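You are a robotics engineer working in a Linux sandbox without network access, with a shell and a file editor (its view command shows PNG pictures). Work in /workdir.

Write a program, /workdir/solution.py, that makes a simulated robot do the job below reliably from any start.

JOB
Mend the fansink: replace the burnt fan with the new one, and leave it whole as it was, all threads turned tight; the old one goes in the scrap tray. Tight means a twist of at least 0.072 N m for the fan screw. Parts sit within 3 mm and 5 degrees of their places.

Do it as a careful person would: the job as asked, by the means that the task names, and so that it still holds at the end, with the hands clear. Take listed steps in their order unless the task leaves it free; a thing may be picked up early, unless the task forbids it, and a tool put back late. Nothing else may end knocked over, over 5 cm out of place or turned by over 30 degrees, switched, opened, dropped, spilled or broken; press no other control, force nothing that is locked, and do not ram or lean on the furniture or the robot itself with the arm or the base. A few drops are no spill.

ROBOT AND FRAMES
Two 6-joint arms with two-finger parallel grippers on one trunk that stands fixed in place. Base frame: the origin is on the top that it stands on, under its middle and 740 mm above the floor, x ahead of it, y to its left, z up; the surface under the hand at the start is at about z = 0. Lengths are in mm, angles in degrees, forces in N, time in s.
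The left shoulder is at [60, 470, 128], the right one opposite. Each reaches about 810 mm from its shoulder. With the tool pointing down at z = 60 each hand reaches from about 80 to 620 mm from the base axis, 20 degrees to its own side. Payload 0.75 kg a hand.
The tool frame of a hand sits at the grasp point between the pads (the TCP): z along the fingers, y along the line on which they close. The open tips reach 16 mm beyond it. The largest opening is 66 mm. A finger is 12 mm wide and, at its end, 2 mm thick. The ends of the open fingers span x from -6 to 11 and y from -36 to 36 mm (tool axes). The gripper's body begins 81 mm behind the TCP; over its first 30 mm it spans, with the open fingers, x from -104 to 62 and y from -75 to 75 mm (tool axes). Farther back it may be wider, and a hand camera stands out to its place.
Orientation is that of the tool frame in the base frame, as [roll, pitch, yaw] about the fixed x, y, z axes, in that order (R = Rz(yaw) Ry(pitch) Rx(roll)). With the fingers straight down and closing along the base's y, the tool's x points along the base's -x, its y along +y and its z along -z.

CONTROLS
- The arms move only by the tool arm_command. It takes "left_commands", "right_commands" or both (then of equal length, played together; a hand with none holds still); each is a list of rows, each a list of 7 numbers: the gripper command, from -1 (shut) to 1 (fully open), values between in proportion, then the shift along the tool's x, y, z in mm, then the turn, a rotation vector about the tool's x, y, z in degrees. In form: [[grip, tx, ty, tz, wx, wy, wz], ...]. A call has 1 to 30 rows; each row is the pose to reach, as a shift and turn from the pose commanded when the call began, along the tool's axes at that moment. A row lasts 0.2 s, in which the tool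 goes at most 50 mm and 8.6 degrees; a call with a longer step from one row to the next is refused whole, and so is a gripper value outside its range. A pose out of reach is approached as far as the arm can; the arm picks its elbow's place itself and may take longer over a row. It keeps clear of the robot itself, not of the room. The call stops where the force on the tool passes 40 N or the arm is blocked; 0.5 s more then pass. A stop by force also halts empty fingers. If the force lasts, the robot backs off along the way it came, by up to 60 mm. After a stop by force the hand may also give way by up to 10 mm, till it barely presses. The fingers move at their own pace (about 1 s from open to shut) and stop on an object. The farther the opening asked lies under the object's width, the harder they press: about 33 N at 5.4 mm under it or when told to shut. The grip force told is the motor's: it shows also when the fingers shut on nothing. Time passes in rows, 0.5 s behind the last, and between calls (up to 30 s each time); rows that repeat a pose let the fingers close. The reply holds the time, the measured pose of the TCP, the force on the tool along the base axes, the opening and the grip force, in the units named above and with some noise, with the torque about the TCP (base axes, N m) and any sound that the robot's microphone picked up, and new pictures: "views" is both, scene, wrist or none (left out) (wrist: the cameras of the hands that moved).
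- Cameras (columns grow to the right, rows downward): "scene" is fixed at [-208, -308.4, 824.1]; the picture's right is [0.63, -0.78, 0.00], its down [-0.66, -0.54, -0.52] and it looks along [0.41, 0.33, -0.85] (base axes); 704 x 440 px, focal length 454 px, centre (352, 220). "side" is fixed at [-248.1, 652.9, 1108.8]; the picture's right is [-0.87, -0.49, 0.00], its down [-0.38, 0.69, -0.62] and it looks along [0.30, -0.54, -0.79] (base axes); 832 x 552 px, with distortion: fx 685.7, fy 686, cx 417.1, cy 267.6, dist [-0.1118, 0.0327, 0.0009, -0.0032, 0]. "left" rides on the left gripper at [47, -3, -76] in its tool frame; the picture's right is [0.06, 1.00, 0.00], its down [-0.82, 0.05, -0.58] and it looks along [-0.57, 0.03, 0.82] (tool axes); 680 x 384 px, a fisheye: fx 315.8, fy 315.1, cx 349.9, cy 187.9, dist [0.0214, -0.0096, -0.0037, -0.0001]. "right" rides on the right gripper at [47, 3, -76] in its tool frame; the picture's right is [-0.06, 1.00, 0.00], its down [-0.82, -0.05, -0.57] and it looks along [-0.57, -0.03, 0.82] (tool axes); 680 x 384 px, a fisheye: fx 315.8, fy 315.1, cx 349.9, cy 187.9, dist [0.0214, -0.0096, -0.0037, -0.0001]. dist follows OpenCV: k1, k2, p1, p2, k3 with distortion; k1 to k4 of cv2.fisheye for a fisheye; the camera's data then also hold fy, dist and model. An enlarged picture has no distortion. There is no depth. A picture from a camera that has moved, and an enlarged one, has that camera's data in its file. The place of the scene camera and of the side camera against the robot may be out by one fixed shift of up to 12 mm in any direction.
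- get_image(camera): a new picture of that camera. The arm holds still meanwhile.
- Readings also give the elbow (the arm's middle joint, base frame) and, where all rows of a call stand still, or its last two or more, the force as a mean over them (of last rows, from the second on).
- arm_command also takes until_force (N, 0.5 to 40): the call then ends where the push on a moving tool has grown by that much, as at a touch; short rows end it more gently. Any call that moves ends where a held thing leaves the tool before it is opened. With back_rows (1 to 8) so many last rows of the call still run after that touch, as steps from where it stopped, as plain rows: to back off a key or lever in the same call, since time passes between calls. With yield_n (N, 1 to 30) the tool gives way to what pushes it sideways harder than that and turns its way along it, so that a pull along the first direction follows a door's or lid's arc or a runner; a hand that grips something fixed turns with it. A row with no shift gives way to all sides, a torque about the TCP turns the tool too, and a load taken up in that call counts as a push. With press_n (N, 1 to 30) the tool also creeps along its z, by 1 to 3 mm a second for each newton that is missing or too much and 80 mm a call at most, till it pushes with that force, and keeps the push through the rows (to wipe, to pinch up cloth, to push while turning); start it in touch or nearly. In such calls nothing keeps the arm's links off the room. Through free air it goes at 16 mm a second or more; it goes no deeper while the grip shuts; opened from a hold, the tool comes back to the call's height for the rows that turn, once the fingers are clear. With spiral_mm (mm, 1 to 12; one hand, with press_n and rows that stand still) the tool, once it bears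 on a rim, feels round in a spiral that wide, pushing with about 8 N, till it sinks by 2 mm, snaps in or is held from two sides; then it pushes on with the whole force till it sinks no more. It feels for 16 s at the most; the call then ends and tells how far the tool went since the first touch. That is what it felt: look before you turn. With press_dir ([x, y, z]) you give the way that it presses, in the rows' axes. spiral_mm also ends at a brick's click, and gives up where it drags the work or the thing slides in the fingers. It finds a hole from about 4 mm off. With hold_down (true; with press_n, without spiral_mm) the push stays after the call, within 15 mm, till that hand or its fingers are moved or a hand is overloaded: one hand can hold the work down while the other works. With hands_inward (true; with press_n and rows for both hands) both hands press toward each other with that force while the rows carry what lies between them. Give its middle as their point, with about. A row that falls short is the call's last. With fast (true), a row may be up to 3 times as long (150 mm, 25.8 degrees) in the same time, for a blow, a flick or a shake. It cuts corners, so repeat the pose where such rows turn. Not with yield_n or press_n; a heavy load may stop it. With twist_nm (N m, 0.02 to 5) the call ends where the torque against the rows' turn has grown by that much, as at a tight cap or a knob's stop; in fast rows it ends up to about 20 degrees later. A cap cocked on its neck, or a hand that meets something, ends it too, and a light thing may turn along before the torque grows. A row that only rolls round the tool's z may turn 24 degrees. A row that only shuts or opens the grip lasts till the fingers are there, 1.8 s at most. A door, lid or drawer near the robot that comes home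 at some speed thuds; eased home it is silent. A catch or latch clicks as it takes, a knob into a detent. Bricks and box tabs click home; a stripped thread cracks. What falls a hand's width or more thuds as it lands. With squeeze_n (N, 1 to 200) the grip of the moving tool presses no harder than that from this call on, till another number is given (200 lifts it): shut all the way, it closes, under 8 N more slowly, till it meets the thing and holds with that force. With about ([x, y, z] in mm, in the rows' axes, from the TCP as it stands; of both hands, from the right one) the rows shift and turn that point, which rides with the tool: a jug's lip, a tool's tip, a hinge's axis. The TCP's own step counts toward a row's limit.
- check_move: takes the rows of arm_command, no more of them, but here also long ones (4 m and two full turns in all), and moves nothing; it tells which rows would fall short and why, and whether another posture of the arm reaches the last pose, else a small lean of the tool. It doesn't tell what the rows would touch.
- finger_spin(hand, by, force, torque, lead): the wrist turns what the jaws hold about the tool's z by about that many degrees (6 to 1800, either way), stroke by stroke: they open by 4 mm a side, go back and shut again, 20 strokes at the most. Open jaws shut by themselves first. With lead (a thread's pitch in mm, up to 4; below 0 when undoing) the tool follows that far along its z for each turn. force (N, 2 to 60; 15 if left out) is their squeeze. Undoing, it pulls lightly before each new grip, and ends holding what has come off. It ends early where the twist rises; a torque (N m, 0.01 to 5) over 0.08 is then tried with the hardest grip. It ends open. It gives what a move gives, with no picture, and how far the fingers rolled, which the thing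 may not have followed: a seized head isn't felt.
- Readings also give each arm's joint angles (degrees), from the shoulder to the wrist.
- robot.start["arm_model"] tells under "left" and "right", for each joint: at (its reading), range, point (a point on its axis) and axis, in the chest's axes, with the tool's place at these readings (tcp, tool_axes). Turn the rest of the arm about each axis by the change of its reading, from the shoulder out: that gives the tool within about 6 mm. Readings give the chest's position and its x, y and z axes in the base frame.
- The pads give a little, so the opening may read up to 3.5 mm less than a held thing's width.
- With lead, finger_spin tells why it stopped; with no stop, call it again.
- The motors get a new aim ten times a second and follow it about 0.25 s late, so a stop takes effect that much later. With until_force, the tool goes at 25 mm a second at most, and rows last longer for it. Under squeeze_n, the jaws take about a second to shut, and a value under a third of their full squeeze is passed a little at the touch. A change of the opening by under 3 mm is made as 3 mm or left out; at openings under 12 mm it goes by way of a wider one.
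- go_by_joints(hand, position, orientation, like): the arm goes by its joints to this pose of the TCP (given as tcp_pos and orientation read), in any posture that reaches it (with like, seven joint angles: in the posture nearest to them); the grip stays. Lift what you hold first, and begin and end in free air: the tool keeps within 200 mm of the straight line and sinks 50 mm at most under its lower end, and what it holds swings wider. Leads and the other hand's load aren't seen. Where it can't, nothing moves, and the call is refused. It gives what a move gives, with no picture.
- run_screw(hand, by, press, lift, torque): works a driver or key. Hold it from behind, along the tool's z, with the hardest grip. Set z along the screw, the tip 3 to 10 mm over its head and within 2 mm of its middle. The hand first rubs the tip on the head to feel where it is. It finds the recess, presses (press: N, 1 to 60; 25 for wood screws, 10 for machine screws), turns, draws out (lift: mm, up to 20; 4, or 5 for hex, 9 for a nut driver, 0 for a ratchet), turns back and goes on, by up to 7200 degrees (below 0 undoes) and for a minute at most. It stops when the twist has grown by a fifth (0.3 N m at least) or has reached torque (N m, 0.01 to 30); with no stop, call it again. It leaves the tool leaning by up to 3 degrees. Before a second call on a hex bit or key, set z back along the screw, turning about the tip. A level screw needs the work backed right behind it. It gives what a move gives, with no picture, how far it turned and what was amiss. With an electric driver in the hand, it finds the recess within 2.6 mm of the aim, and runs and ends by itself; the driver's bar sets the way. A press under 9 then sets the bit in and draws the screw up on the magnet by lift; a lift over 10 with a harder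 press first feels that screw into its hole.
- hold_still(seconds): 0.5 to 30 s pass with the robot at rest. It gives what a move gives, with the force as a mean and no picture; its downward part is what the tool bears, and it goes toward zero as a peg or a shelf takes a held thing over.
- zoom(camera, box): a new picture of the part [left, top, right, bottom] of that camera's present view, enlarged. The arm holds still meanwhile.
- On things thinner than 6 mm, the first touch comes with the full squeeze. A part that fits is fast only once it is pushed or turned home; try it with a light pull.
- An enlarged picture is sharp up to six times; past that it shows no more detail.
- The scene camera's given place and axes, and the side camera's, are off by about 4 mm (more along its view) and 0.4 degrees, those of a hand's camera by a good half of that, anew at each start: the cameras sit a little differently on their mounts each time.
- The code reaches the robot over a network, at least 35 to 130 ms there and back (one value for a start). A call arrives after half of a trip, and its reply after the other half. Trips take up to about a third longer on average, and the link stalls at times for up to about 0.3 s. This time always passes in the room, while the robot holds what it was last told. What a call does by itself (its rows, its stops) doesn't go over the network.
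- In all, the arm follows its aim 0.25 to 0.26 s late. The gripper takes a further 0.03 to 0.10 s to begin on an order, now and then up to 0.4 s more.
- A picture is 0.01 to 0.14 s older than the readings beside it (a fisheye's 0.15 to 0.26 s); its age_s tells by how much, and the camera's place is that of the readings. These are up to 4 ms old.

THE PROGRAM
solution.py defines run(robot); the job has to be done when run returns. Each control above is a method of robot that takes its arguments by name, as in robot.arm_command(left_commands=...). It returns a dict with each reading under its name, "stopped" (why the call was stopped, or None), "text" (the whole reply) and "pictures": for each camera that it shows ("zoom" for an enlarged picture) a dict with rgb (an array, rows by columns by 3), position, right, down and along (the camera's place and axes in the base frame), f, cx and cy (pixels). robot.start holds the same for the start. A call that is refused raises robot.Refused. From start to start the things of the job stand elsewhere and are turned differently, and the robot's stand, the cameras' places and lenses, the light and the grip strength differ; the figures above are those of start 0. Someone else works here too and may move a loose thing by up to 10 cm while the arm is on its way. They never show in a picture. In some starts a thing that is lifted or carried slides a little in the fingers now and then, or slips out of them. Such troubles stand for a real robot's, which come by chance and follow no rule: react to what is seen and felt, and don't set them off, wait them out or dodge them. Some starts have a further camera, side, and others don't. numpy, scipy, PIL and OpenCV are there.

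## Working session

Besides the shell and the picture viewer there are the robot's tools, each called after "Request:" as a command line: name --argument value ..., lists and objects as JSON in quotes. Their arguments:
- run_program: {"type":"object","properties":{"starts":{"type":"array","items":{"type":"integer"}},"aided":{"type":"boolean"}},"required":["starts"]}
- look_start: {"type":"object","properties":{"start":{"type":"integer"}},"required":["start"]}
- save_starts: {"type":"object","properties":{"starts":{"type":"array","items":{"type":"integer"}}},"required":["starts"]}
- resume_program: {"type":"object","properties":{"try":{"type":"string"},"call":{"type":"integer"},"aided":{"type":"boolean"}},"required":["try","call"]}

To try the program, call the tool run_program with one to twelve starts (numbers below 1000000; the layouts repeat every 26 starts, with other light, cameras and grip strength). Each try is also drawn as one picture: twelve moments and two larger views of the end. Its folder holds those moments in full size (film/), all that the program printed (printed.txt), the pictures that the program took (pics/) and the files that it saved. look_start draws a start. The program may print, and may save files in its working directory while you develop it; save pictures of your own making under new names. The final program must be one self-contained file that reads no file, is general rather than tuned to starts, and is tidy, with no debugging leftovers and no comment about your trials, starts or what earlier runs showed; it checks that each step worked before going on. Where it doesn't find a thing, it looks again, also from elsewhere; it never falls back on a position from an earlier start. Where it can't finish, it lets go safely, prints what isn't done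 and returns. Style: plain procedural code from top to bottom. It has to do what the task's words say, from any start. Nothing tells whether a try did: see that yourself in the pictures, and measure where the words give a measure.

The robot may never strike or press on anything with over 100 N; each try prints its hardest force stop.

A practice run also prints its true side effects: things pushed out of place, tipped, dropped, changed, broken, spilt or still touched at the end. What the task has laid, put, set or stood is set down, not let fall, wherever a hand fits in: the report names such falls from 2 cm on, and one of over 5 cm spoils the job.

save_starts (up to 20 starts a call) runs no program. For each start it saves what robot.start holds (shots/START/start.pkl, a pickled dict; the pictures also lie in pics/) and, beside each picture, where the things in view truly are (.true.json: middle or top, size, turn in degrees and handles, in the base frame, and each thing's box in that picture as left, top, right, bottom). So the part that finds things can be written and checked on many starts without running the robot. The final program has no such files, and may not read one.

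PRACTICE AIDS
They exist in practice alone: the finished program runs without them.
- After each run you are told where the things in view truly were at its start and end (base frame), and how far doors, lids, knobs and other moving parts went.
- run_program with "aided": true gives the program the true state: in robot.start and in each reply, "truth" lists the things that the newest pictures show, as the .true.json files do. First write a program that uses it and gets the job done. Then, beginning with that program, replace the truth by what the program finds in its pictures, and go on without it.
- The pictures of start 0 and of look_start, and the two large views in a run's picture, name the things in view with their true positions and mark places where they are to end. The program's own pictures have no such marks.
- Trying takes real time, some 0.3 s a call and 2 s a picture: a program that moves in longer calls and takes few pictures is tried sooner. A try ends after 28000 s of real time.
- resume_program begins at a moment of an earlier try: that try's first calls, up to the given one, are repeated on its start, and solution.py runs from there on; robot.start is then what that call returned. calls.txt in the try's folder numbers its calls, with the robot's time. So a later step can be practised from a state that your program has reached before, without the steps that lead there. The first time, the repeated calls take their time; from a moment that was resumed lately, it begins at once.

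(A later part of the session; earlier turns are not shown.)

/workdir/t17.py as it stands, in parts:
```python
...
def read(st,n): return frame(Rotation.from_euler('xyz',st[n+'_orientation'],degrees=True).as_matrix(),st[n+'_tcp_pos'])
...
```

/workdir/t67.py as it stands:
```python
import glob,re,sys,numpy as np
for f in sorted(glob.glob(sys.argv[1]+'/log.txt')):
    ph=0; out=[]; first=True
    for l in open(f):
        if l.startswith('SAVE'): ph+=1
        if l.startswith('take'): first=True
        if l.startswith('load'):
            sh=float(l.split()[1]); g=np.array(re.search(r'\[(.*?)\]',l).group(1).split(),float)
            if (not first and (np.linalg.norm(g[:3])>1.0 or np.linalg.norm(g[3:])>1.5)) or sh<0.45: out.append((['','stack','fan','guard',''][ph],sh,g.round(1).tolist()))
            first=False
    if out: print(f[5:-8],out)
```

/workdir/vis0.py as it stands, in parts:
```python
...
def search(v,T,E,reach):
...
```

Request:
run_program --starts '[74,75,76,77,78,79,80,81,82,83,84,85]' --aided true

```text
start 74: the simulator could not run this start; take another

start 75: the program ran to its end; ended at 819 s after 678 calls; force stops 0; side effects: none; picture: runs/055_start75/film.png
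truly, at the start (base frame, mm): server heat sink middle [110.0, 0.0, 39.0], turned -90.0 degrees; new fan middle [153.0, -171.0, 13.0], turned 82.0 degrees; finger guard middle [110.0, 0.0, 66.0], turned -90.0 degrees; fan screw middle [134.0, -25.0, 54.0], turned -90.0 degrees; burnt fan middle [110.0, 0.0, 51.0], turned -90.0 degrees; scrap tray top [52.0, 222.0, 4.0], turned -128.0 degrees; fansink leaflet middle [281.0, 286.0, 133.0], turned -91.0 degrees; cold plate leaflet middle [336.0, -210.0, 133.0], turned 90.0 degrees; dust cap middle [535.0, 171.0, 10.0], turned 90.0 degrees; dust cap middle [535.0, 229.0, 10.0], turned 90.0 degrees; manifold block middle [580.0, -305.0, 8.0], turned 90.0 degrees; scrap tray middle [52.0, 222.0, 18.0], turned -128.0 degrees; hex driver middle [601.0, 341.0, 69.0], turned 90.0 degrees; hose fitting middle [615.0, 176.0, 23.0], turned 90.0 degrees; hose fitting middle [615.0, 224.0, 23.0], turned 90.0 degrees
truly, at the end (base frame, mm): server heat sink middle [110.0, 0.0, 39.0], turned -90.0 degrees; new fan middle [110.0, 0.0, 50.0], turned -90.0 degrees; finger guard middle [110.0, 0.0, 66.0], turned -90.0 degrees; fan screw middle [85.0, 24.0, 54.0], turned 115.0 degrees; fan screw middle [134.0, -25.0, 54.0], turned 122.0 degrees; burnt fan middle [50.0, 220.0, 17.0], turned -90.0 degrees; scrap tray top [51.0, 222.0, 4.0], turned -128.0 degrees; short cross screwdriver middle [-10.0, -232.0, 69.0], turned -90.0 degrees; fansink leaflet middle [281.0, 286.0, 133.0], turned -91.0 degrees; scrap tray middle [51.0, 222.0, 18.0], turned -128.0 degrees; cold plate leaflet middle [336.0, -210.0, 133.0], turned 90.0 degrees
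The fansink is mended.

start 76: the program ran to its end; ended at 815 s after 677 calls; force stops 0; side effects: none; picture: runs/055_start76/film.png
truly, at the start (base frame, mm): server heat sink middle [110.0, 0.0, 39.0], turned -90.0 degrees; new fan middle [85.0, -207.0, 13.0], turned -65.0 degrees; finger guard middle [110.0, 0.0, 66.0], turned -90.0 degrees; fan screw middle [86.0, 24.0, 54.0], turned -90.0 degrees; fan screw middle [134.0, -25.0, 54.0], turned -90.0 degrees; burnt fan middle [110.0, 0.0, 51.0], turned -90.0 degrees; scrap tray top [76.0, 191.0, 4.0], turned -81.0 degrees; cold plate leaflet middle [336.0, -210.0, 133.0], turned 90.0 degrees; fansink leaflet middle [352.0, 264.0, 133.0], turned -85.0 degrees; copper base plate middle [580.0, -160.0, 9.0], turned 90.0 degrees; dust cap middle [535.0, 171.0, 10.0], turned 90.0 degrees; dust cap middle [535.0, 229.0, 10.0], turned 90.0 degrees; scrap tray middle [76.0, 191.0, 18.0], turned -81.0 degrees; manifold block middle [580.0, -305.0, 8.0], turned 90.0 degrees; hose fitting middle [615.0, 176.0, 23.0], turned 90.0 degrees; short cross screwdriver middle [-10.0, -233.0, 69.0], turned -90.0 degrees
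truly, at the end (base frame, mm): server heat sink middle [110.0, 0.0, 39.0], turned -90.0 degrees; new fan middle [110.0, -1.0, 50.0], turned -90.0 degrees; finger guard middle [110.0, -1.0, 66.0], turned -90.0 degrees; fan screw middle [85.0, 24.0, 54.0], turned 100.0 degrees; fan screw middle [134.0, -25.0, 54.0], turned 112.0 degrees; burnt fan middle [79.0, 194.0, 17.0], turned -90.0 degrees; scrap tray top [76.0, 191.0, 4.0], turned -81.0 degrees; short cross screwdriver middle [-9.0, -234.0, 69.0], turned -90.0 degrees; scrap tray middle [76.0, 191.0, 18.0], turned -81.0 degrees; fansink leaflet middle [352.0, 264.0, 133.0], turned -85.0 degrees; cold plate leaflet middle [336.0, -210.0, 133.0], turned 90.0 degrees
The fansink is mended.

start 77: the program ran to its end; ended at 781 s after 656 calls; force stops 0; side effects: none; picture: runs/055_start77/film.png
truly, at the start (base frame, mm): server heat sink middle [110.0, 0.0, 39.0], turned -90.0 degrees; new fan middle [161.0, -246.0, 13.0], turned 130.0 degrees; finger guard middle [110.0, 0.0, 66.0], turned -90.0 degrees; fan screw middle [86.0, 24.0, 54.0], turned -90.0 degrees; fan screw middle [134.0, -25.0, 54.0], turned -90.0 degrees; burnt fan middle [110.0, 0.0, 51.0], turned -90.0 degrees; scrap tray top [129.0, 219.0, 4.0], turned -84.0 degrees; cold plate leaflet middle [336.0, -210.0, 133.0], turned 90.0 degrees; fansink leaflet middle [365.0, 296.0, 133.0], turned -96.0 degrees; dust cap middle [535.0, 171.0, 10.0], turned 90.0 degrees; scrap tray middle [129.0, 219.0, 18.0], turned -84.0 degrees; hose fitting middle [615.0, 176.0, 23.0], turned 90.0 degrees; hose fitting middle [615.0, 224.0, 23.0], turned 90.0 degrees; copper base plate middle [580.0, -160.0, 9.0], turned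 90.0 degrees; short cross screwdriver middle [-10.0, -233.0, 69.0], turned -90.0 degrees; manifold block middle [580.0, -305.0, 8.0], turned 90.0 degrees
truly, at the end (base frame, mm): server heat sink middle [110.0, 0.0, 39.0], turned -90.0 degrees; new fan middle [110.0, -1.0, 50.0], turned -90.0 degrees; finger guard middle [110.0, 0.0, 66.0], turned -90.0 degrees; fan screw middle [85.0, 24.0, 54.0], turned 118.0 degrees; fan screw middle [134.0, -25.0, 54.0], turned 122.0 degrees; burnt fan middle [131.0, 219.0, 17.0], turned -90.0 degrees; scrap tray top [129.0, 219.0, 4.0], turned -84.0 degrees; short cross screwdriver middle [-10.0, -230.0, 69.0], turned -90.0 degrees; scrap tray middle [129.0, 219.0, 18.0], turned -84.0 degrees; cold plate leaflet middle [336.0, -210.0, 133.0], turned 90.0 degrees; fansink leaflet middle [365.0, 296.0, 133.0], turned -96.0 degrees
The fansink is mended.

start 78: the simulator could not run this start; take another

start 79: the program ran to its end; ended at 889 s after 703 calls; force stops 0; side effects: none; picture: runs/055_start79/film.png
truly, at the start (base frame, mm): server heat sink middle [110.0, -50.0, 39.0], turned -90.0 degrees; new fan middle [99.0, -233.0, 13.0], turned 16.0 degrees; finger guard middle [110.0, -50.0, 66.0], turned -90.0 degrees; fan screw middle [85.0, -26.0, 54.0], turned -90.0 degrees; fan screw middle [134.0, -75.0, 54.0], turned -90.0 degrees; burnt fan middle [110.0, -50.0, 51.0], turned -90.0 degrees; scrap tray top [104.0, 216.0, 4.0], turned -53.0 degrees; fansink leaflet middle [362.0, 201.0, 133.0], turned -97.0 degrees; cold plate leaflet middle [344.0, -261.0, 133.0], turned 91.0 degrees; scrap tray middle [104.0, 216.0, 18.0], turned -53.0 degrees; dust cap middle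 [535.0, 179.0, 10.0], turned 90.0 degrees; short cross screwdriver middle [-10.0, -283.0, 69.0], turned -90.0 degrees; copper base plate middle [580.0, -210.0, 9.0], turned 90.0 degrees; manifold block middle [580.0, -355.0, 8.0], turned 90.0 degrees
truly, at the end (base frame, mm): server heat sink middle [110.0, -50.0, 39.0], turned -90.0 degrees; new fan middle [110.0, -50.0, 50.0], turned -90.0 degrees; finger guard middle [110.0, -50.0, 66.0], turned -90.0 degrees; fan screw middle [85.0, -26.0, 54.0], turned 104.0 degrees; fan screw middle [134.0, -75.0, 54.0], turned 116.0 degrees; burnt fan middle [113.0, 213.0, 17.0], turned -90.0 degrees; scrap tray top [104.0, 216.0, 4.0], turned -53.0 degrees; short cross screwdriver middle [-9.0, -281.0, 69.0], turned -91.0 degrees; scrap tray middle [104.0, 216.0, 18.0], turned -53.0 degrees; fansink leaflet middle [362.0, 201.0, 133.0], turned -97.0 degrees; cold plate leaflet middle [344.0, -261.0, 133.0], turned 91.0 degrees
The fansink is mended.

start 80: the program ran to its end; ended at 791 s after 637 calls; force stops 0; side effects: none; picture: runs/055_start80/film.png
truly, at the start (base frame, mm): server heat sink middle [110.0, 0.0, 39.0], turned -90.0 degrees; new fan middle [107.0, -288.0, 13.0], turned -47.0 degrees; finger guard middle [110.0, 0.0, 66.0], turned -90.0 degrees; burnt fan middle [110.0, 0.0, 51.0], turned -90.0 degrees; scrap tray top [96.0, 246.0, 4.0], turned -92.0 degrees; cold plate leaflet middle [336.0, -210.0, 133.0], turned 90.0 degrees; fansink leaflet middle [339.0, 281.0, 133.0], turned -75.0 degrees; dust cap middle [535.0, 171.0, 10.0], turned 90.0 degrees; scrap tray middle [96.0, 246.0, 18.0], turned -92.0 degrees; copper base plate middle [580.0, -160.0, 9.0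], turned 90.0 degrees; manifold block middle [580.0, -305.0, 8.0], turned 90.0 degrees; hose fitting middle [615.0, 176.0, 23.0], turned 90.0 degrees; hose fitting middle [615.0, 224.0, 23.0], turned 90.0 degrees; hex driver middle [602.0, 340.0, 69.0], turned 90.0 degrees; short cross screwdriver middle [-10.0, -233.0, 69.0], turned -90.0 degrees; fibre gasket middle [685.0, -160.0, 18.0], turned 90.0 degrees
truly, at the end (base frame, mm): server heat sink middle [110.0, 0.0, 39.0], turned -90.0 degrees; new fan middle [110.0, 0.0, 50.0], turned -90.0 degrees; finger guard middle [110.0, 0.0, 66.0], turned -91.0 degrees; fan screw middle [86.0, 24.0, 54.0], turned 118.0 degrees; fan screw middle [134.0, -25.0, 54.0], turned 116.0 degrees; burnt fan middle [91.0, 246.0, 17.0], turned -90.0 degrees; scrap tray top [96.0, 246.0, 4.0], turned -92.0 degrees; short cross screwdriver middle [-10.0, -230.0, 69.0], turned -89.0 degrees; scrap tray middle [96.0, 246.0, 18.0], turned -92.0 degrees; fansink leaflet middle [339.0, 281.0, 133.0], turned -75.0 degrees; cold plate leaflet middle [336.0, -210.0, 133.0], turned 90.0 degrees
The fansink is mended.

start 81: the program ran to its end; ended at 851 s after 671 calls; force stops 0; side effects: none; picture: runs/055_start81/film.png
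truly, at the start (base frame, mm): server heat sink middle [110.0, 0.0, 39.0], turned -90.0 degrees; new fan middle [150.0, -161.0, 13.0], turned 67.0 degrees; finger guard middle [110.0, 0.0, 66.0], turned -90.0 degrees; fan screw middle [134.0, -25.0, 54.0], turned -90.0 degrees; burnt fan middle [110.0, 0.0, 51.0], turned -90.0 degrees; scrap tray top [25.0, 174.0, 4.0], turned -74.0 degrees; cold plate leaflet middle [336.0, -210.0, 133.0], turned 90.0 degrees; fansink leaflet middle [290.0, 296.0, 133.0], turned -93.0 degrees; copper base plate middle [580.0, -160.0, 9.0], turned 90.0 degrees; manifold block middle [580.0, -305.0, 8.0], turned 90.0 degrees; dust cap middle [535.0, 171.0, 10.0], turned 90.0 degrees; dust cap middle [535.0, 229.0, 10.0], turned 90.0 degrees; fibre gasket middle [685.0, -160.0, 18.0], turned 90.0 degrees; hex driver middle [602.0, 340.0, 69.0], turned 90.0 degrees; scrap tray middle [25.0, 174.0, 18.0], turned -74.0 degrees; hose fitting middle [615.0, 176.0, 23.0], turned 90.0 degrees
truly, at the end (base frame, mm): server heat sink middle [110.0, 0.0, 39.0], turned -90.0 degrees; new fan middle [110.0, -1.0, 50.0], turned -90.0 degrees; finger guard middle [110.0, -1.0, 66.0], turned -90.0 degrees; fan screw middle [85.0, 24.0, 54.0], turned 95.0 degrees; fan screw middle [134.0, -25.0, 54.0], turned 116.0 degrees; burnt fan middle [30.0, 171.0, 17.0], turned -90.0 degrees; scrap tray top [25.0, 174.0, 4.0], turned -74.0 degrees; short cross screwdriver middle [-11.0, -230.0, 69.0], turned -90.0 degrees; fansink leaflet middle [290.0, 296.0, 133.0], turned -93.0 degrees; scrap tray middle [25.0, 174.0, 18.0], turned -74.0 degrees; cold plate leaflet middle [336.0, -210.0, 133.0], turned 90.0 degrees
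The fansink is mended.

start 82: the program ran to its end; ended at 793 s after 645 calls; force stops 0; side effects: none; picture: runs/055_start82/film.png
truly, at the start (base frame, mm): server heat sink middle [110.0, 0.0, 39.0], turned -90.0 degrees; new fan middle [127.0, -157.0, 13.0], turned 129.0 degrees; finger guard middle [110.0, 0.0, 66.0], turned -90.0 degrees; fan screw middle [85.0, 24.0, 54.0], turned -90.0 degrees; fan screw middle [134.0, -25.0, 54.0], turned -90.0 degrees; burnt fan middle [110.0, 0.0, 51.0], turned -90.0 degrees; scrap tray top [81.0, 203.0, 4.0], turned -89.0 degrees; cold plate leaflet middle [336.0, -210.0, 133.0], turned 90.0 degrees; fansink leaflet middle [340.0, 294.0, 133.0], turned -74.0 degrees; manifold block middle [580.0, -305.0, 8.0], turned 90.0 degrees; scrap tray middle [81.0, 203.0, 18.0], turned -89.0 degrees; copper base plate middle [580.0, -160.0, 9.0], turned 90.0 degrees; dust cap middle [535.0, 171.0, 10.0], turned 90.0 degrees; dust cap middle [535.0, 229.0, 10.0], turned 90.0 degrees
truly, at the end (base frame, mm): server heat sink middle [110.0, 0.0, 39.0], turned -90.0 degrees; new fan middle [110.0, -1.0, 50.0], turned -90.0 degrees; finger guard middle [110.0, -1.0, 66.0], turned -90.0 degrees; fan screw middle [85.0, 24.0, 54.0], turned 117.0 degrees; fan screw middle [134.0, -25.0, 54.0], turned 143.0 degrees; burnt fan middle [80.0, 200.0, 17.0], turned -90.0 degrees; scrap tray top [81.0, 203.0, 4.0], turned -89.0 degrees; short cross screwdriver middle [-10.0, -232.0, 69.0], turned -90.0 degrees; scrap tray middle [81.0, 203.0, 18.0], turned -89.0 degrees; fansink leaflet middle [340.0, 294.0, 133.0], turned -74.0 degrees; cold plate leaflet middle [336.0, -210.0, 133.0], turned 90.0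 degrees
The fansink is mended.

start 83: the program ran to its end; ended at 724 s after 589 calls; force stops 0; side effects: none; picture: runs/055_start83/film.png
truly, at the start (base frame, mm): server heat sink middle [110.0, 0.0, 39.0], turned -90.0 degrees; new fan middle [117.0, -168.0, 13.0], turned 112.0 degrees; finger guard middle [110.0, 0.0, 66.0], turned -90.0 degrees; fan screw middle [86.0, 24.0, 54.0], turned -90.0 degrees; burnt fan middle [110.0, 0.0, 51.0], turned -90.0 degrees; scrap tray top [59.0, 185.0, 4.0], turned -97.0 degrees; cold plate leaflet middle [335.0, -210.0, 133.0], turned 90.0 degrees; fansink leaflet middle [381.0, 242.0, 133.0], turned -88.0 degrees; copper base plate middle [580.0, -160.0, 9.0], turned 90.0 degrees; scrap tray middle [59.0, 185.0, 18.0], turned -97.0 degrees; hex driver middle [602.0, 340.0, 69.0], turned 90.0 degrees; manifold block middle [580.0, -305.0, 8.0], turned 90.0 degrees; hose fitting middle [615.0, 176.0, 23.0], turned 90.0 degrees; short cross screwdriver middle [-10.0, -233.0, 69.0], turned -90.0 degrees; hose fitting middle [615.0, 224.0, 23.0], turned 90.0 degrees; fibre gasket middle [685.0, -160.0, 18.0], turned 90.0 degrees
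truly, at the end (base frame, mm): server heat sink middle [110.0, 0.0, 39.0], turned -90.0 degrees; new fan middle [110.0, -1.0, 50.0], turned -90.0 degrees; finger guard middle [110.0, -1.0, 66.0], turned -90.0 degrees; fan screw middle [85.0, 24.0, 54.0], turned 117.0 degrees; fan screw middle [134.0, -25.0, 54.0], turned 118.0 degrees; burnt fan middle [55.0, 186.0, 17.0], turned -90.0 degrees; scrap tray top [59.0, 185.0, 4.0], turned -97.0 degrees; short cross screwdriver middle [-9.0, -230.0, 69.0], turned -90.0 degrees; scrap tray middle [59.0, 185.0, 18.0], turned -97.0 degrees; cold plate leaflet middle [335.0, -210.0, 133.0], turned 90.0 degrees; fansink leaflet middle [381.0, 242.0, 133.0], turned -88.0 degrees
The fansink is mended.

start 84: the program ran to its end; ended at 804 s after 662 calls; force stops 0; side effects: none; picture: runs/055_start84/film.png
truly, at the start (base frame, mm): server heat sink middle [110.0, 0.0, 39.0], turned -90.0 degrees; new fan middle [99.0, -296.0, 13.0], turned 6.0 degrees; finger guard middle [110.0, 0.0, 66.0], turned -90.0 degrees; fan screw middle [86.0, 24.0, 54.0], turned -90.0 degrees; fan screw middle [134.0, -25.0, 54.0], turned -90.0 degrees; burnt fan middle [110.0, 0.0, 51.0], turned -90.0 degrees; scrap tray top [54.0, 206.0, 4.0], turned -81.0 degrees; cold plate leaflet middle [336.0, -210.0, 133.0], turned 90.0 degrees; fansink leaflet middle [330.0, 289.0, 133.0], turned -101.0 degrees; short cross screwdriver middle [-10.0, -233.0, 69.0], turned -90.0 degrees; scrap tray middle [54.0, 206.0, 18.0], turned -81.0 degrees; dust cap middle [535.0, 171.0, 10.0], turned 90.0 degrees; dust cap middle [535.0, 229.0, 10.0], turned 90.0 degrees; copper base plate middle [580.0, -160.0, 9.0], turned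 90.0 degrees; manifold block middle [580.0, -305.0, 8.0], turned 90.0 degrees; hose fitting middle [615.0, 176.0, 23.0], turned 90.0 degrees
truly, at the end (base frame, mm): server heat sink middle [110.0, 0.0, 39.0], turned -90.0 degrees; new fan middle [109.0, -1.0, 50.0], turned -90.0 degrees; finger guard middle [109.0, -1.0, 66.0], turned -90.0 degrees; fan screw middle [85.0, 24.0, 54.0], turned 127.0 degrees; fan screw middle [134.0, -25.0, 54.0], turned 118.0 degrees; burnt fan middle [56.0, 206.0, 17.0], turned -90.0 degrees; scrap tray top [54.0, 206.0, 4.0], turned -81.0 degrees; short cross screwdriver middle [-8.0, -232.0, 69.0], turned -90.0 degrees; scrap tray middle [54.0, 206.0, 18.0], turned -81.0 degrees; fansink leaflet middle [330.0, 289.0, 133.0], turned -101.0 degrees; cold plate leaflet middle [336.0, -210.0, 133.0], turned 90.0 degrees
The fansink is mended.

start 85: the program ran to its end; ended at 783 s after 654 calls; force stops 0; side effects: none; picture: runs/055_start85/film.png
truly, at the start (base frame, mm): server heat sink middle [110.0, 0.0, 39.0], turned -90.0 degrees; new fan middle [162.0, -193.0, 13.0], turned -78.0 degrees; finger guard middle [110.0, 0.0, 66.0], turned -90.0 degrees; fan screw middle [86.0, 24.0, 54.0], turned -90.0 degrees; fan screw middle [134.0, -25.0, 54.0], turned -90.0 degrees; burnt fan middle [110.0, 0.0, 51.0], turned -90.0 degrees; scrap tray top [22.0, 255.0, 4.0], turned -102.0 degrees; cold plate leaflet middle [336.0, -210.0, 133.0], turned 90.0 degrees; fansink leaflet middle [276.0, 320.0, 133.0], turned -96.0 degrees; dust cap middle [535.0, 171.0, 10.0], turned 90.0 degrees; dust cap middle [535.0, 229.0, 10.0], turned 90.0 degrees; hex driver middle [602.0, 340.0, 69.0],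 turned 90.0 degrees; hose fitting middle [615.0, 176.0, 23.0], turned 90.0 degrees; hose fitting middle [615.0, 224.0, 23.0], turned 90.0 degrees; copper base plate middle [580.0, -160.0, 9.0], turned 90.0 degrees; manifold block middle [580.0, -305.0, 8.0], turned 90.0 degrees
truly, at the end (base frame, mm): server heat sink middle [110.0, 0.0, 39.0], turned -90.0 degrees; new fan middle [110.0, -1.0, 50.0], turned -90.0 degrees; finger guard middle [110.0, 0.0, 66.0], turned -90.0 degrees; fan screw middle [85.0, 24.0, 54.0], turned 117.0 degrees; fan screw middle [134.0, -25.0, 54.0], turned 118.0 degrees; burnt fan middle [23.0, 253.0, 17.0], turned -90.0 degrees; scrap tray top [22.0, 255.0, 4.0], turned -102.0 degrees; short cross screwdriver middle [-10.0, -232.0, 69.0], turned -90.0 degrees; fansink leaflet middle [276.0, 320.0, 133.0], turned -96.0 degrees; scrap tray middle [22.0, 255.0, 18.0], turned -102.0 degrees; cold plate leaflet middle [336.0, -210.0, 133.0], turned 90.0 degrees
The fansink is mended.
```

```bash
cd /workdir; cat > t89.py <<'EOF'
import re,sys,glob,ast
for run in sorted(glob.glob(sys.argv[1])):
    L=open(run+'/log.txt').read().split('\n')
    def scr(l):
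        i=l.find("[('screw'"); 
        return {int(t[1]>110):t[4] for t in ast.literal_eval(l[i:])} if i>=0 else {}
    k3=[i for i,l in enumerate(L) if l.startswith('SAVE s3')][0]
    strokes=[(i,scr(l)) for i,l in enumerate(L) if l.startswith('stroke')]
    und=[s for i,s in strokes if i<k3]; rin=[s for i,s in strokes if i>k3]
    drv=[(l.split()[1],re.search(r'\[.*?\]',l).group(0),scr(l)) for l in L if l.startswith('driven')]
    grip=[l.split()[l.split().index('w')+2] for l in L if l.startswith('stroke')][0]
    print(run[5:],'grip',grip,'loose',und[-1],rin[0],'fingers',rin[-1],'| end',drv[-1][2],'|',[d[0][0] for d in drv],'takes',sum(l.startswith('driver ') for l in L),[l[:60] for l in L if l.startswith(('LOST','TROUBLE'))])
EOF
python3 t89.py 'runs/055_*'
```

```text
055_start75 grip 32.7 loose {0: 143, 1: 151} {0: 144, 1: -4} fingers {0: 124, 1: 132} | end {0: 115, 1: 122} | ['T', 'T'] takes 1 []
055_start76 grip 21.8 loose {0: 138, 1: 134} {0: 144, 1: -18} fingers {0: 114, 1: 126} | end {0: 99, 1: 111} | ['T', 'T'] takes 1 []
055_start77 grip 32.1 loose {0: 144, 1: 147} {0: 144, 1: -7} fingers {0: 128, 1: 133} | end {0: 118, 1: 122} | ['T', 'T'] takes 1 ['LOST a part is not where it was']
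055_start79 grip 33.1 loose {0: 135, 1: 144} {0: 131, 1: -11} fingers {0: 116, 1: 126} | end {0: 104, 1: 116} | ['T', 'T'] takes 1 ['LOST a part is not where it was']
055_start80 grip 26.1 loose {0: 146} {0: 144, 1: -10} fingers {0: 130} | end {0: 118, 1: 116} | ['T', 'T'] takes 1 []
055_start81 grip 33.2 loose {0: 132, 1: 145} {0: 126, 1: -11} fingers {0: 104, 1: 125} | end {0: 95, 1: 116} | ['T', 'T'] takes 1 []
055_start82 grip 30.3 loose {0: 139, 1: 134} {0: 148, 1: 18} fingers {0: 129, 1: 153} | end {0: 116, 1: 143} | ['T', 'T'] takes 1 []
055_start83 grip 31.2 loose {0: 144} {0: 144, 1: -10} fingers {0: 129} | end {0: 117, 1: 118} | ['T', 'T'] takes 1 []
055_start84 grip 32.7 loose {0: 138, 1: 147} {0: 158, 1: -9} fingers {0: 136, 1: 127} | end {0: 127, 1: 118} | ['T', 'T'] takes 1 []
055_start85 grip 33.2 loose {0: 137, 1: 145} {0: 143, 1: -10} fingers {0: 126, 1: 131} | end {0: 117, 1: 118} | ['T', 'T'] takes 1 []
```

```bash
cd /workdir; cat > t90.py <<'EOF'
import re,sys,glob,numpy as np
np.set_printoptions(precision=1,suppress=True,linewidth=200)
num=lambda l:list(map(float,re.findall(r'-?\d+\.?\d*',l)))
for run in sorted(glob.glob(sys.argv[1])):
    L=open(run+'/log.txt').read().split('\n')
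    k=[i for i,l in enumerate(L) if l.startswith('SAVE s5')]
    if not k: print(run,'no driver'); continue
    L=L[k[0]:]
    g=lambda p:np.array([num(l)[:4] for l in L if l.startswith(p)])
    h=g('held driver'); d=np.diff(h[:,1:],axis=0)
    print(run[5:],'find',g('driver ')[:,0].min(),'stand',g('standing')[:,0].min(),'held',h[:,0].min(),'aim',g('aim')[:,0].min(),len(g('aim')),'plate',g('locate')[:,0].min(),'hole',g('hole')[:,0].min(),len(g('hole')),'off',np.abs(h[:,1:3]).max(0),'maxdz',d[:,2].max().round(1),d[:,2].min().round(1),'depth',g('driven')[:,3],np.hypot(*g('driven')[:,1:3].T))
EOF
python3 t90.py 'runs/055_*'; python3 t67.py 'runs/055_start*' | cut -c1-200 | head -30
```

```text
055_start75 find 0.92 stand 0.83 held 0.65 aim 0.74 4 plate 1.0 hole 1.0 1 off [0.1 1.3] maxdz 0.3 -0.4 depth [-3.4 -3.4] [0.4 0.7]
055_start76 find 0.87 stand 0.81 held 0.7 aim 0.68 4 plate 1.0 hole 1.0 1 off [0.1 1.9] maxdz 0.1 -0.2 depth [-3.6 -3.8] [0.5 0.6]
055_start77 find 0.92 stand 0.78 held 0.6 aim 0.66 4 plate 1.0 hole 1.0 1 off [0.5 0.8] maxdz 0.2 -0.2 depth [-3.3 -3.2] [0.8 0.3]
055_start79 find 0.82 stand 0.8 held 0.66 aim 0.67 4 plate 1.0 hole 1.0 1 off [0.4 1. ] maxdz 0.1 -0.1 depth [-3.9 -4.4] [0.5 0.2]
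055_start80 find 0.93 stand 0.8 held 0.65 aim 0.75 4 plate 0.99 hole 1.0 1 off [2.2 0.7] maxdz 4.1 -0.7 depth [-3.3 -3.5] [1.2 0.4]
055_start81 find 0.9 stand 0.82 held 0.72 aim 0.65 4 plate 0.88 hole 1.0 1 off [0.5 1.4] maxdz 0.1 -0.1 depth [-4.2 -4.2] [0.6 1.2]
055_start82 find 0.91 stand 0.84 held 0.68 aim 0.69 4 plate 0.99 hole 1.0 1 off [0.7 1.5] maxdz 0.2 -0.2 depth [-3.9 -4.3] [0.8 0.8]
055_start83 find 0.87 stand 0.78 held 0.63 aim 0.74 5 plate 0.96 hole 1.0 1 off [0.6 0.8] maxdz 0.1 -0.2 depth [-3.7 -3.9] [0.5 0.4]
055_start84 find 0.94 stand 0.82 held 0.66 aim 0.75 4 plate 1.0 hole 1.0 1 off [0.8 0.9] maxdz 0.1 -0.1 depth [-3.9 -3.5] [0.4 0.3]
055_start85 find 0.9 stand 0.81 held 0.7 aim 0.72 4 plate 1.0 hole 1.0 1 off [2.3 1.5] maxdz 0.0 -0.2 depth [-3.7 -3.7] [0.3 0.7]
055_start80 [('fan', 0.85, [0.0, -0.1, 3.2, 0.1, 0.5, -0.1])]
```

```bash
cd /workdir; cat src/g_carry.py
```

```text
# ---------------------------------------------------------------- taking, carrying and fitting parts

BODY_MIDDLE, BODY_HALF = np.array([-21.0, 0.0]), np.array([83.0, 75.0])    # the gripper's body in the tool frame
TRUNK_RADIUS = 20.0
FREE_UP_TO = 300.0                     # further ahead stand the leaflets


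class Lost(Trouble):
    """A part is no longer where the hand expects it."""


def grasp_pose(part, height, facing):
    """The tool astride a square part, with the fingers' ends at this height over its underside."""
    facing = facing + wrap(yaw_of(part) - facing, 90)
    return pointing_down(apply(part, (0, 0, height)), facing) @ frame(p=(-2, 0, 0))


def room_for(grasp, handles):
    """How far the gripper's body stays from the trunk, from upright handles and from the bench's far half."""
    posts = np.array([(0, 0, TRUNK_RADIUS)] + [(x, y, HANDLE_RADIUS) for x, y in handles])
    beside = np.abs(apply(inv(grasp), posts)[:, :2] - BODY_MIDDLE) - BODY_HALF
    ahead = apply(grasp, (*BODY_MIDDLE, 0))[0] + np.abs(grasp[0, :2]) @ BODY_HALF
    return min(*(norm(np.maximum(beside, 0), axis=1) + np.minimum(beside.max(1), 0) - posts[:, 2]), FREE_UP_TO - ahead)


def plan_grasp(hand, part, place, turns, handles):
    """The facing with which to take a part, and its place: turned by one of `turns` only where room is lacking."""
    plans = []
    for extra in (0, *turns):
        for at_place in (90, 180, 270):
            facing = (at_place + yaw_of(part) - extra) % 360
            grasp = grasp_pose(part, 0, facing)
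            if min(wrist_room(hand, grasp), wrist_room(hand, grasp_pose(place, 0, at_place))) > 8:
                room = room_for(grasp, handles)
                awkward = abs(at_place - 180) / 30 + (facing - 180) ** 2 / 2000 + 30 * bool(extra) + abs(extra) / 9
                plans.append((min(room, 20) + 10 * min(room, 0) - awkward, facing, extra))
    if not plans:
        raise Trouble("the wrist cannot take a part the right way round")
    _, facing, extra = max(plans)
    trace("plan", facing, extra, yaw_of(part))
    return facing, place @ upright(0, 0, 0, extra)


def holds_part(hand):
    return hand["grip"] < 0 and 2 * HALF - 5 < hand["width"] < 2 * HALF + 3


def check_hold(hand):
    if not holds_part(hand):
        raise Lost("a part slipped out of the fingers")


def take(hand, part, model, extent, height, facing=180, play=1.5):
    """Take a part by two sides. Gives the load: its model, its extent in z and its pose in the tool frame."""
    bottom, top = extent
    roll(hand, OPENING)
    for _ in range(3):
        travel(hand, grasp_pose(part, top + 10, facing), step=20)
        view = look(hand)
        seen, share = part_in(view, eye(hand, view), model, part, (14, 9, 6, 4, 3, 2))
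        trace("take", share, gap(seen, part))
        if share < 0.5:
            raise Lost("a part is not where it was")
        shift, part = norm(gap(seen, part)), levelled(seen, seen[2, 3])
        if shift < 5:
            break
    for z, room in ((top + 6, 3.0), (height, play)):
        goal = grasp_pose(part, z, facing)
        settle(hand, goal, across=0.9, height=room, angle=1.0)
        miss = apply(goal, TIP) - tip_of(hand)
        if norm(miss[:2]) > 2.5 or abs(miss[2]) > 2 * room:
            break
    else:
        roll(hand, 0)
    if not holds_part(hand):
        roll(hand, OPENING)
        rise(hand, part[2, 3] + top + 30, step=6)
        raise Lost("the fingers missed a part")
    load = {"model": model, "top": top, "bottom": bottom, "pose": inv(tool(hand)) @ part}
    see_load(hand, load)
    return load


def see_load(hand, load):
    """Measure how a part sits in the fingers. Gives the view."""
    check_hold(hand)
    view = look(hand)
    check_hold(hand)
    pose, share = part_in(view, hand["mount"], load["model"], load["pose"], stiffness=HANGING)
    trace("load", share, gap(pose, load["pose"]), truths("finger guard", "new fan", "burnt fan", "fan screw"))
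    if share > 0.35:
        load["pose"] = pose
    return view


def without_load(hand, load, view):
    edge = HALF + 2.5
    low, high = (-edge, -edge, load["bottom"] - 1), (edge, edge, load["top"] + 4)
    return hide_box(view, inv(hand["mount"]) @ load["pose"], low, high)


def load_at(hand, load):
    return tool(hand) @ load["pose"]


def steer(hand, load, place, above, **limits):
    """Nudge a held part to a height above a place. Tells whether it got there."""
    point = apply(load["pose"], (0, 0, load["bottom"]))
    there = settle(hand, shifted(place, (0, 0, above)) @ inv(load["pose"]), point, **limits)
    check_hold(hand)
    return there


def carry(hand, load, place, above, step=25.0):
    travel(hand, shifted(place, (0, 0, above)) @ inv(load["pose"]), step)
    check_hold(hand)


def draw_off(hand, load, by):
    """Lift a held part straight up off pins or screws."""
    place = load_at(hand, load)
    steer(hand, load, place, by, across=1.0, height=2.5, angle=1.2, pace=4.0, tries=5)


def release(hand, clear):
    roll(hand, OPENING)
    settle(hand, shifted(tool(hand), (0, 0, clear)), across=1.5, height=4.0, angle=2.0, pace=5.0, tries=3)
    rise(hand, tip_of(hand)[2] + 25)


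def back_off(hand):
    """Take the empty hand up and open it."""
    rise(hand, 115)
    roll(hand, OPENING)


def fit_on(hand, load, jig, place, touch):
    """Lower a held part onto its place on the jig; its holes or screws meet theirs at the height `touch` above it."""
    carry(hand, load, place, touch + 9)
    for _ in range(5):
        view = without_load(hand, load, see_load(hand, load))
        if not locate(hand, jig, view, steady=True):
            carry(hand, load, place, touch + 25)
            continue
        if norm(gap(place, load_at(hand, load))[:2]) > 5:
            carry(hand, load, place, touch + 7)
        steer(hand, load, place, touch + 2.5, across=0.5, height=1.0, angle=0.6)
        before = load["pose"]
        see_load(hand, load)
        if norm(gap(before, load["pose"])) > 0.7:
            continue
        entered = steer(hand, load, place, touch - 4.5, across=0.6, height=1.2, pace=1.5, tries=5) \
            or gap(place, load_at(hand, load))[2] > 3 - touch
        trace("entered", entered, gap(place, load_at(hand, load)), hand["force"])
        if entered:
            steer(hand, load, place, 7.5, across=0.7, height=1.5, tries=5)
            steer(hand, load, place, 0, across=0.9, height=0.6, pace=2.0, tries=4)
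            see_load(hand, load)
            trace("home", gap(place, load_at(hand, load)), hand["force"])
            if gap(place, load_at(hand, load))[2] > -2:
                release(hand, load["top"] - apply(inv(load["pose"]), TIP)[2] + 4)
                return
        steer(hand, load, place, touch + 6, across=1.5, height=2.5, tries=4)
    raise Trouble("a part does not go onto its place")


# ---------------------------------------------------------------- setting a fallen fan right

LEAN = 40                              # as far as the hand leans without nearing the bench


def leaned(pose, by):
    """The tool tipped about its fingers' ends, with its body away from the right shoulder."""
    return pose @ frame(turn([0, -by * np.sign(pose[1, 0]), 0]), TIP) @ frame(p=-TIP)


def grasp_across(hand, jig, fan):
    """The best pose with the fingers' ends either side of a tumbled fan's middle."""
    pins, plans = apply(jig, np.c_[CORNERS, np.full(4, PIN_TOP)])[:, :2], []
    for y in (*fan[:3, :2].T, *-fan[:3, :2].T):
        x = np.cross(y, (0, 0, -1)) / max(norm(y[:2]), 1e-6)
        grasp = frame(np.c_[x, y, np.cross(x, y)], apply(fan, FAN_MIDDLE)) @ frame(p=-TIP)
        if abs(y[2]) < 0.72 and wrist_room(hand, grasp) > 8:
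            ends = apply(grasp, [TIP + [0, side * OPENING / 2, 0] for side in (-1, 1)])[:, None, :2]
            room = min(room_for(grasp, []), norm(ends - pins, axis=2).min() - 9, 10)
            plans.append((room - 100 * abs(y[2]) - x[0], grasp))
    if not plans:
        raise Trouble("the fallen fan cannot be reached")
    return max(plans, key=lambda plan: plan[0])[1]


def take_tumbled(hand, fan, grasp):
    """Take a tumbled fan. Gives its pose in the tool frame."""
    pose, model = inv(grasp) @ fan, tumbled_fan_edges
    travel(hand, grasp @ frame(p=(0, 0, -55)), step=20)
    view = look(hand)
    fan, share = part_in(view, eye(hand, view), model, fan, (20, 14, 9, 6, 4, 3, 2), HANGING)
    trace("take tumbled", share, gap(fan @ inv(pose), grasp))
    for back in (40, 20, 0):
        if share < 0.5 or not settle(hand, fan @ inv(pose) @ frame(p=(0, 0, -back)), across=1.0, height=1.5, angle=1.5):
            raise Lost("the fingers do not get round the fan")
    roll(hand, 0)
    check_hold(hand)
    view = look(hand)
    half_turn = frame(turn([0, 180, 0]), TIP) @ frame(p=-TIP)
    top_to_camera = max((pose, half_turn @ pose), key=lambda way: (inv(way) @ hand["mount"])[2, 3])
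    pose = part_in(view, hand["mount"], model, top_to_camera, stiffness=HANGING)[0]
    trace("side", shows_ring(view, hand["mount"], pose), truths("new fan"))
    return pose if shows_ring(view, hand["mount"], pose) else half_turn @ pose


def set_right(hand, jig, fan):
    """Set a tumbled fan down on the free bench, turned toward face up as far as the hand can lean."""
    spot, middle = apply(jig, (18, -210, 0)), apply(fan, FAN_MIDDLE)
    if fan[2, 2] < -0.9 and norm((middle - spot)[:2]) < 25:
        grasp = leaned(pointing_down(middle, 100 + wrap(yaw_of(fan) - 100, 90)), LEAN)
    else:
        grasp = grasp_across(hand, jig, fan)
    pose = take_tumbled(hand, fan, grasp)
    rise(hand, 120)
    ways = [(facing, lean) for facing in (100, 280) for lean in range(0, LEAN + 1, 5)]
    facing, lean = max(ways, key=lambda way: (leaned(pointing_down(spot, way[0]), way[1]) @ pose)[2, 2])
    goal = leaned(pointing_down(spot, facing), lean)
    if (goal @ pose)[2, 2] < -0.5:
        goal = pointing_down(spot, facing)
    lowest = apply(goal @ pose, FAN_MIDDLE)[2] - np.abs((goal @ pose)[2, :3]) @ [HALF, HALF, FAN_HEIGHT / 2]
    trace("set right", facing, lean, float(np.degrees(np.arccos((goal @ pose)[2, 2]))), float(lowest))
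    travel(hand, pointing_down(spot + [0, 0, 120], facing), step=25)
    move(hand, shifted(goal, (0, 0, 90)), shifted(goal, (0, 0, 12 - lowest)), step=15)
    check_hold(hand)
    move(hand, shifted(goal, (0, 0, -10 - lowest)), step=2, until_force=10)
    trace("down", float(tip_of(hand)[2] + lowest), hand["force"])
    roll(hand, OPENING)
    move(hand, tool(hand) @ frame(p=(0, 0, -55)), step=8)
    rise(hand, 120)
```

```bash
cd /workdir; cat t67.py; python3 t67.py 'runs/0[1-3]*_start*' | cut -c1-220; grep -l 'slipped' runs/*/log.txt; grep -h 'NOTE' runs/055*/log.txt | sed -E 's/^NOTE t [0-9.]+ (left|right) tip \[[^]]*\] w [0-9.]+//' | sed -E 's/[0-9.]+/N/g' | cut -c1-150 | sort | uniq -c | sort -rn | head
```

```text
import glob,re,sys,numpy as np
for f in sorted(glob.glob(sys.argv[1]+'/log.txt')):
    ph=0; out=[]; first=True
    for l in open(f):
        if l.startswith('SAVE'): ph+=1
        if l.startswith('take'): first=True
        if l.startswith('load'):
            sh=float(l.split()[1]); g=np.array(re.search(r'\[(.*?)\]',l).group(1).split(),float)
            if (not first and (np.linalg.norm(g[:3])>1.0 or np.linalg.norm(g[3:])>1.5)) or sh<0.45: out.append((['','stack','fan','guard',''][ph],sh,g.round(1).tolist()))
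            first=False
    if out: print(f[5:-8],out)
023_start41 [('fan', 0.71, [0.7, 0.1, -0.8, -0.0, 1.0, -0.0])]
032_start41 [('', 0.84, [0.5, -0.1, 6.5, 0.4, 1.5, -0.3])]
036_start41 [('', 0.84, [0.3, -0.1, 4.3, 0.2, 1.4, 0.4])]
037_start52 [('fan', 0.84, [-0.0, 0.1, 4.7, -0.2, 0.1, -0.1])]
runs/019_start2/log.txt
runs/022_start2/log.txt
runs/023_start37/log.txt
   3933  None ["right joints allow a turn about the tool's z of: [N, -N]"]
    983  None ["left joints allow a turn about the tool's z of: [N, -N]"]
     60  stopped in row N (right hand): the torque grew by the amount asked; the commanded pose is now the measured one ["right joints allow a turn about the 
```

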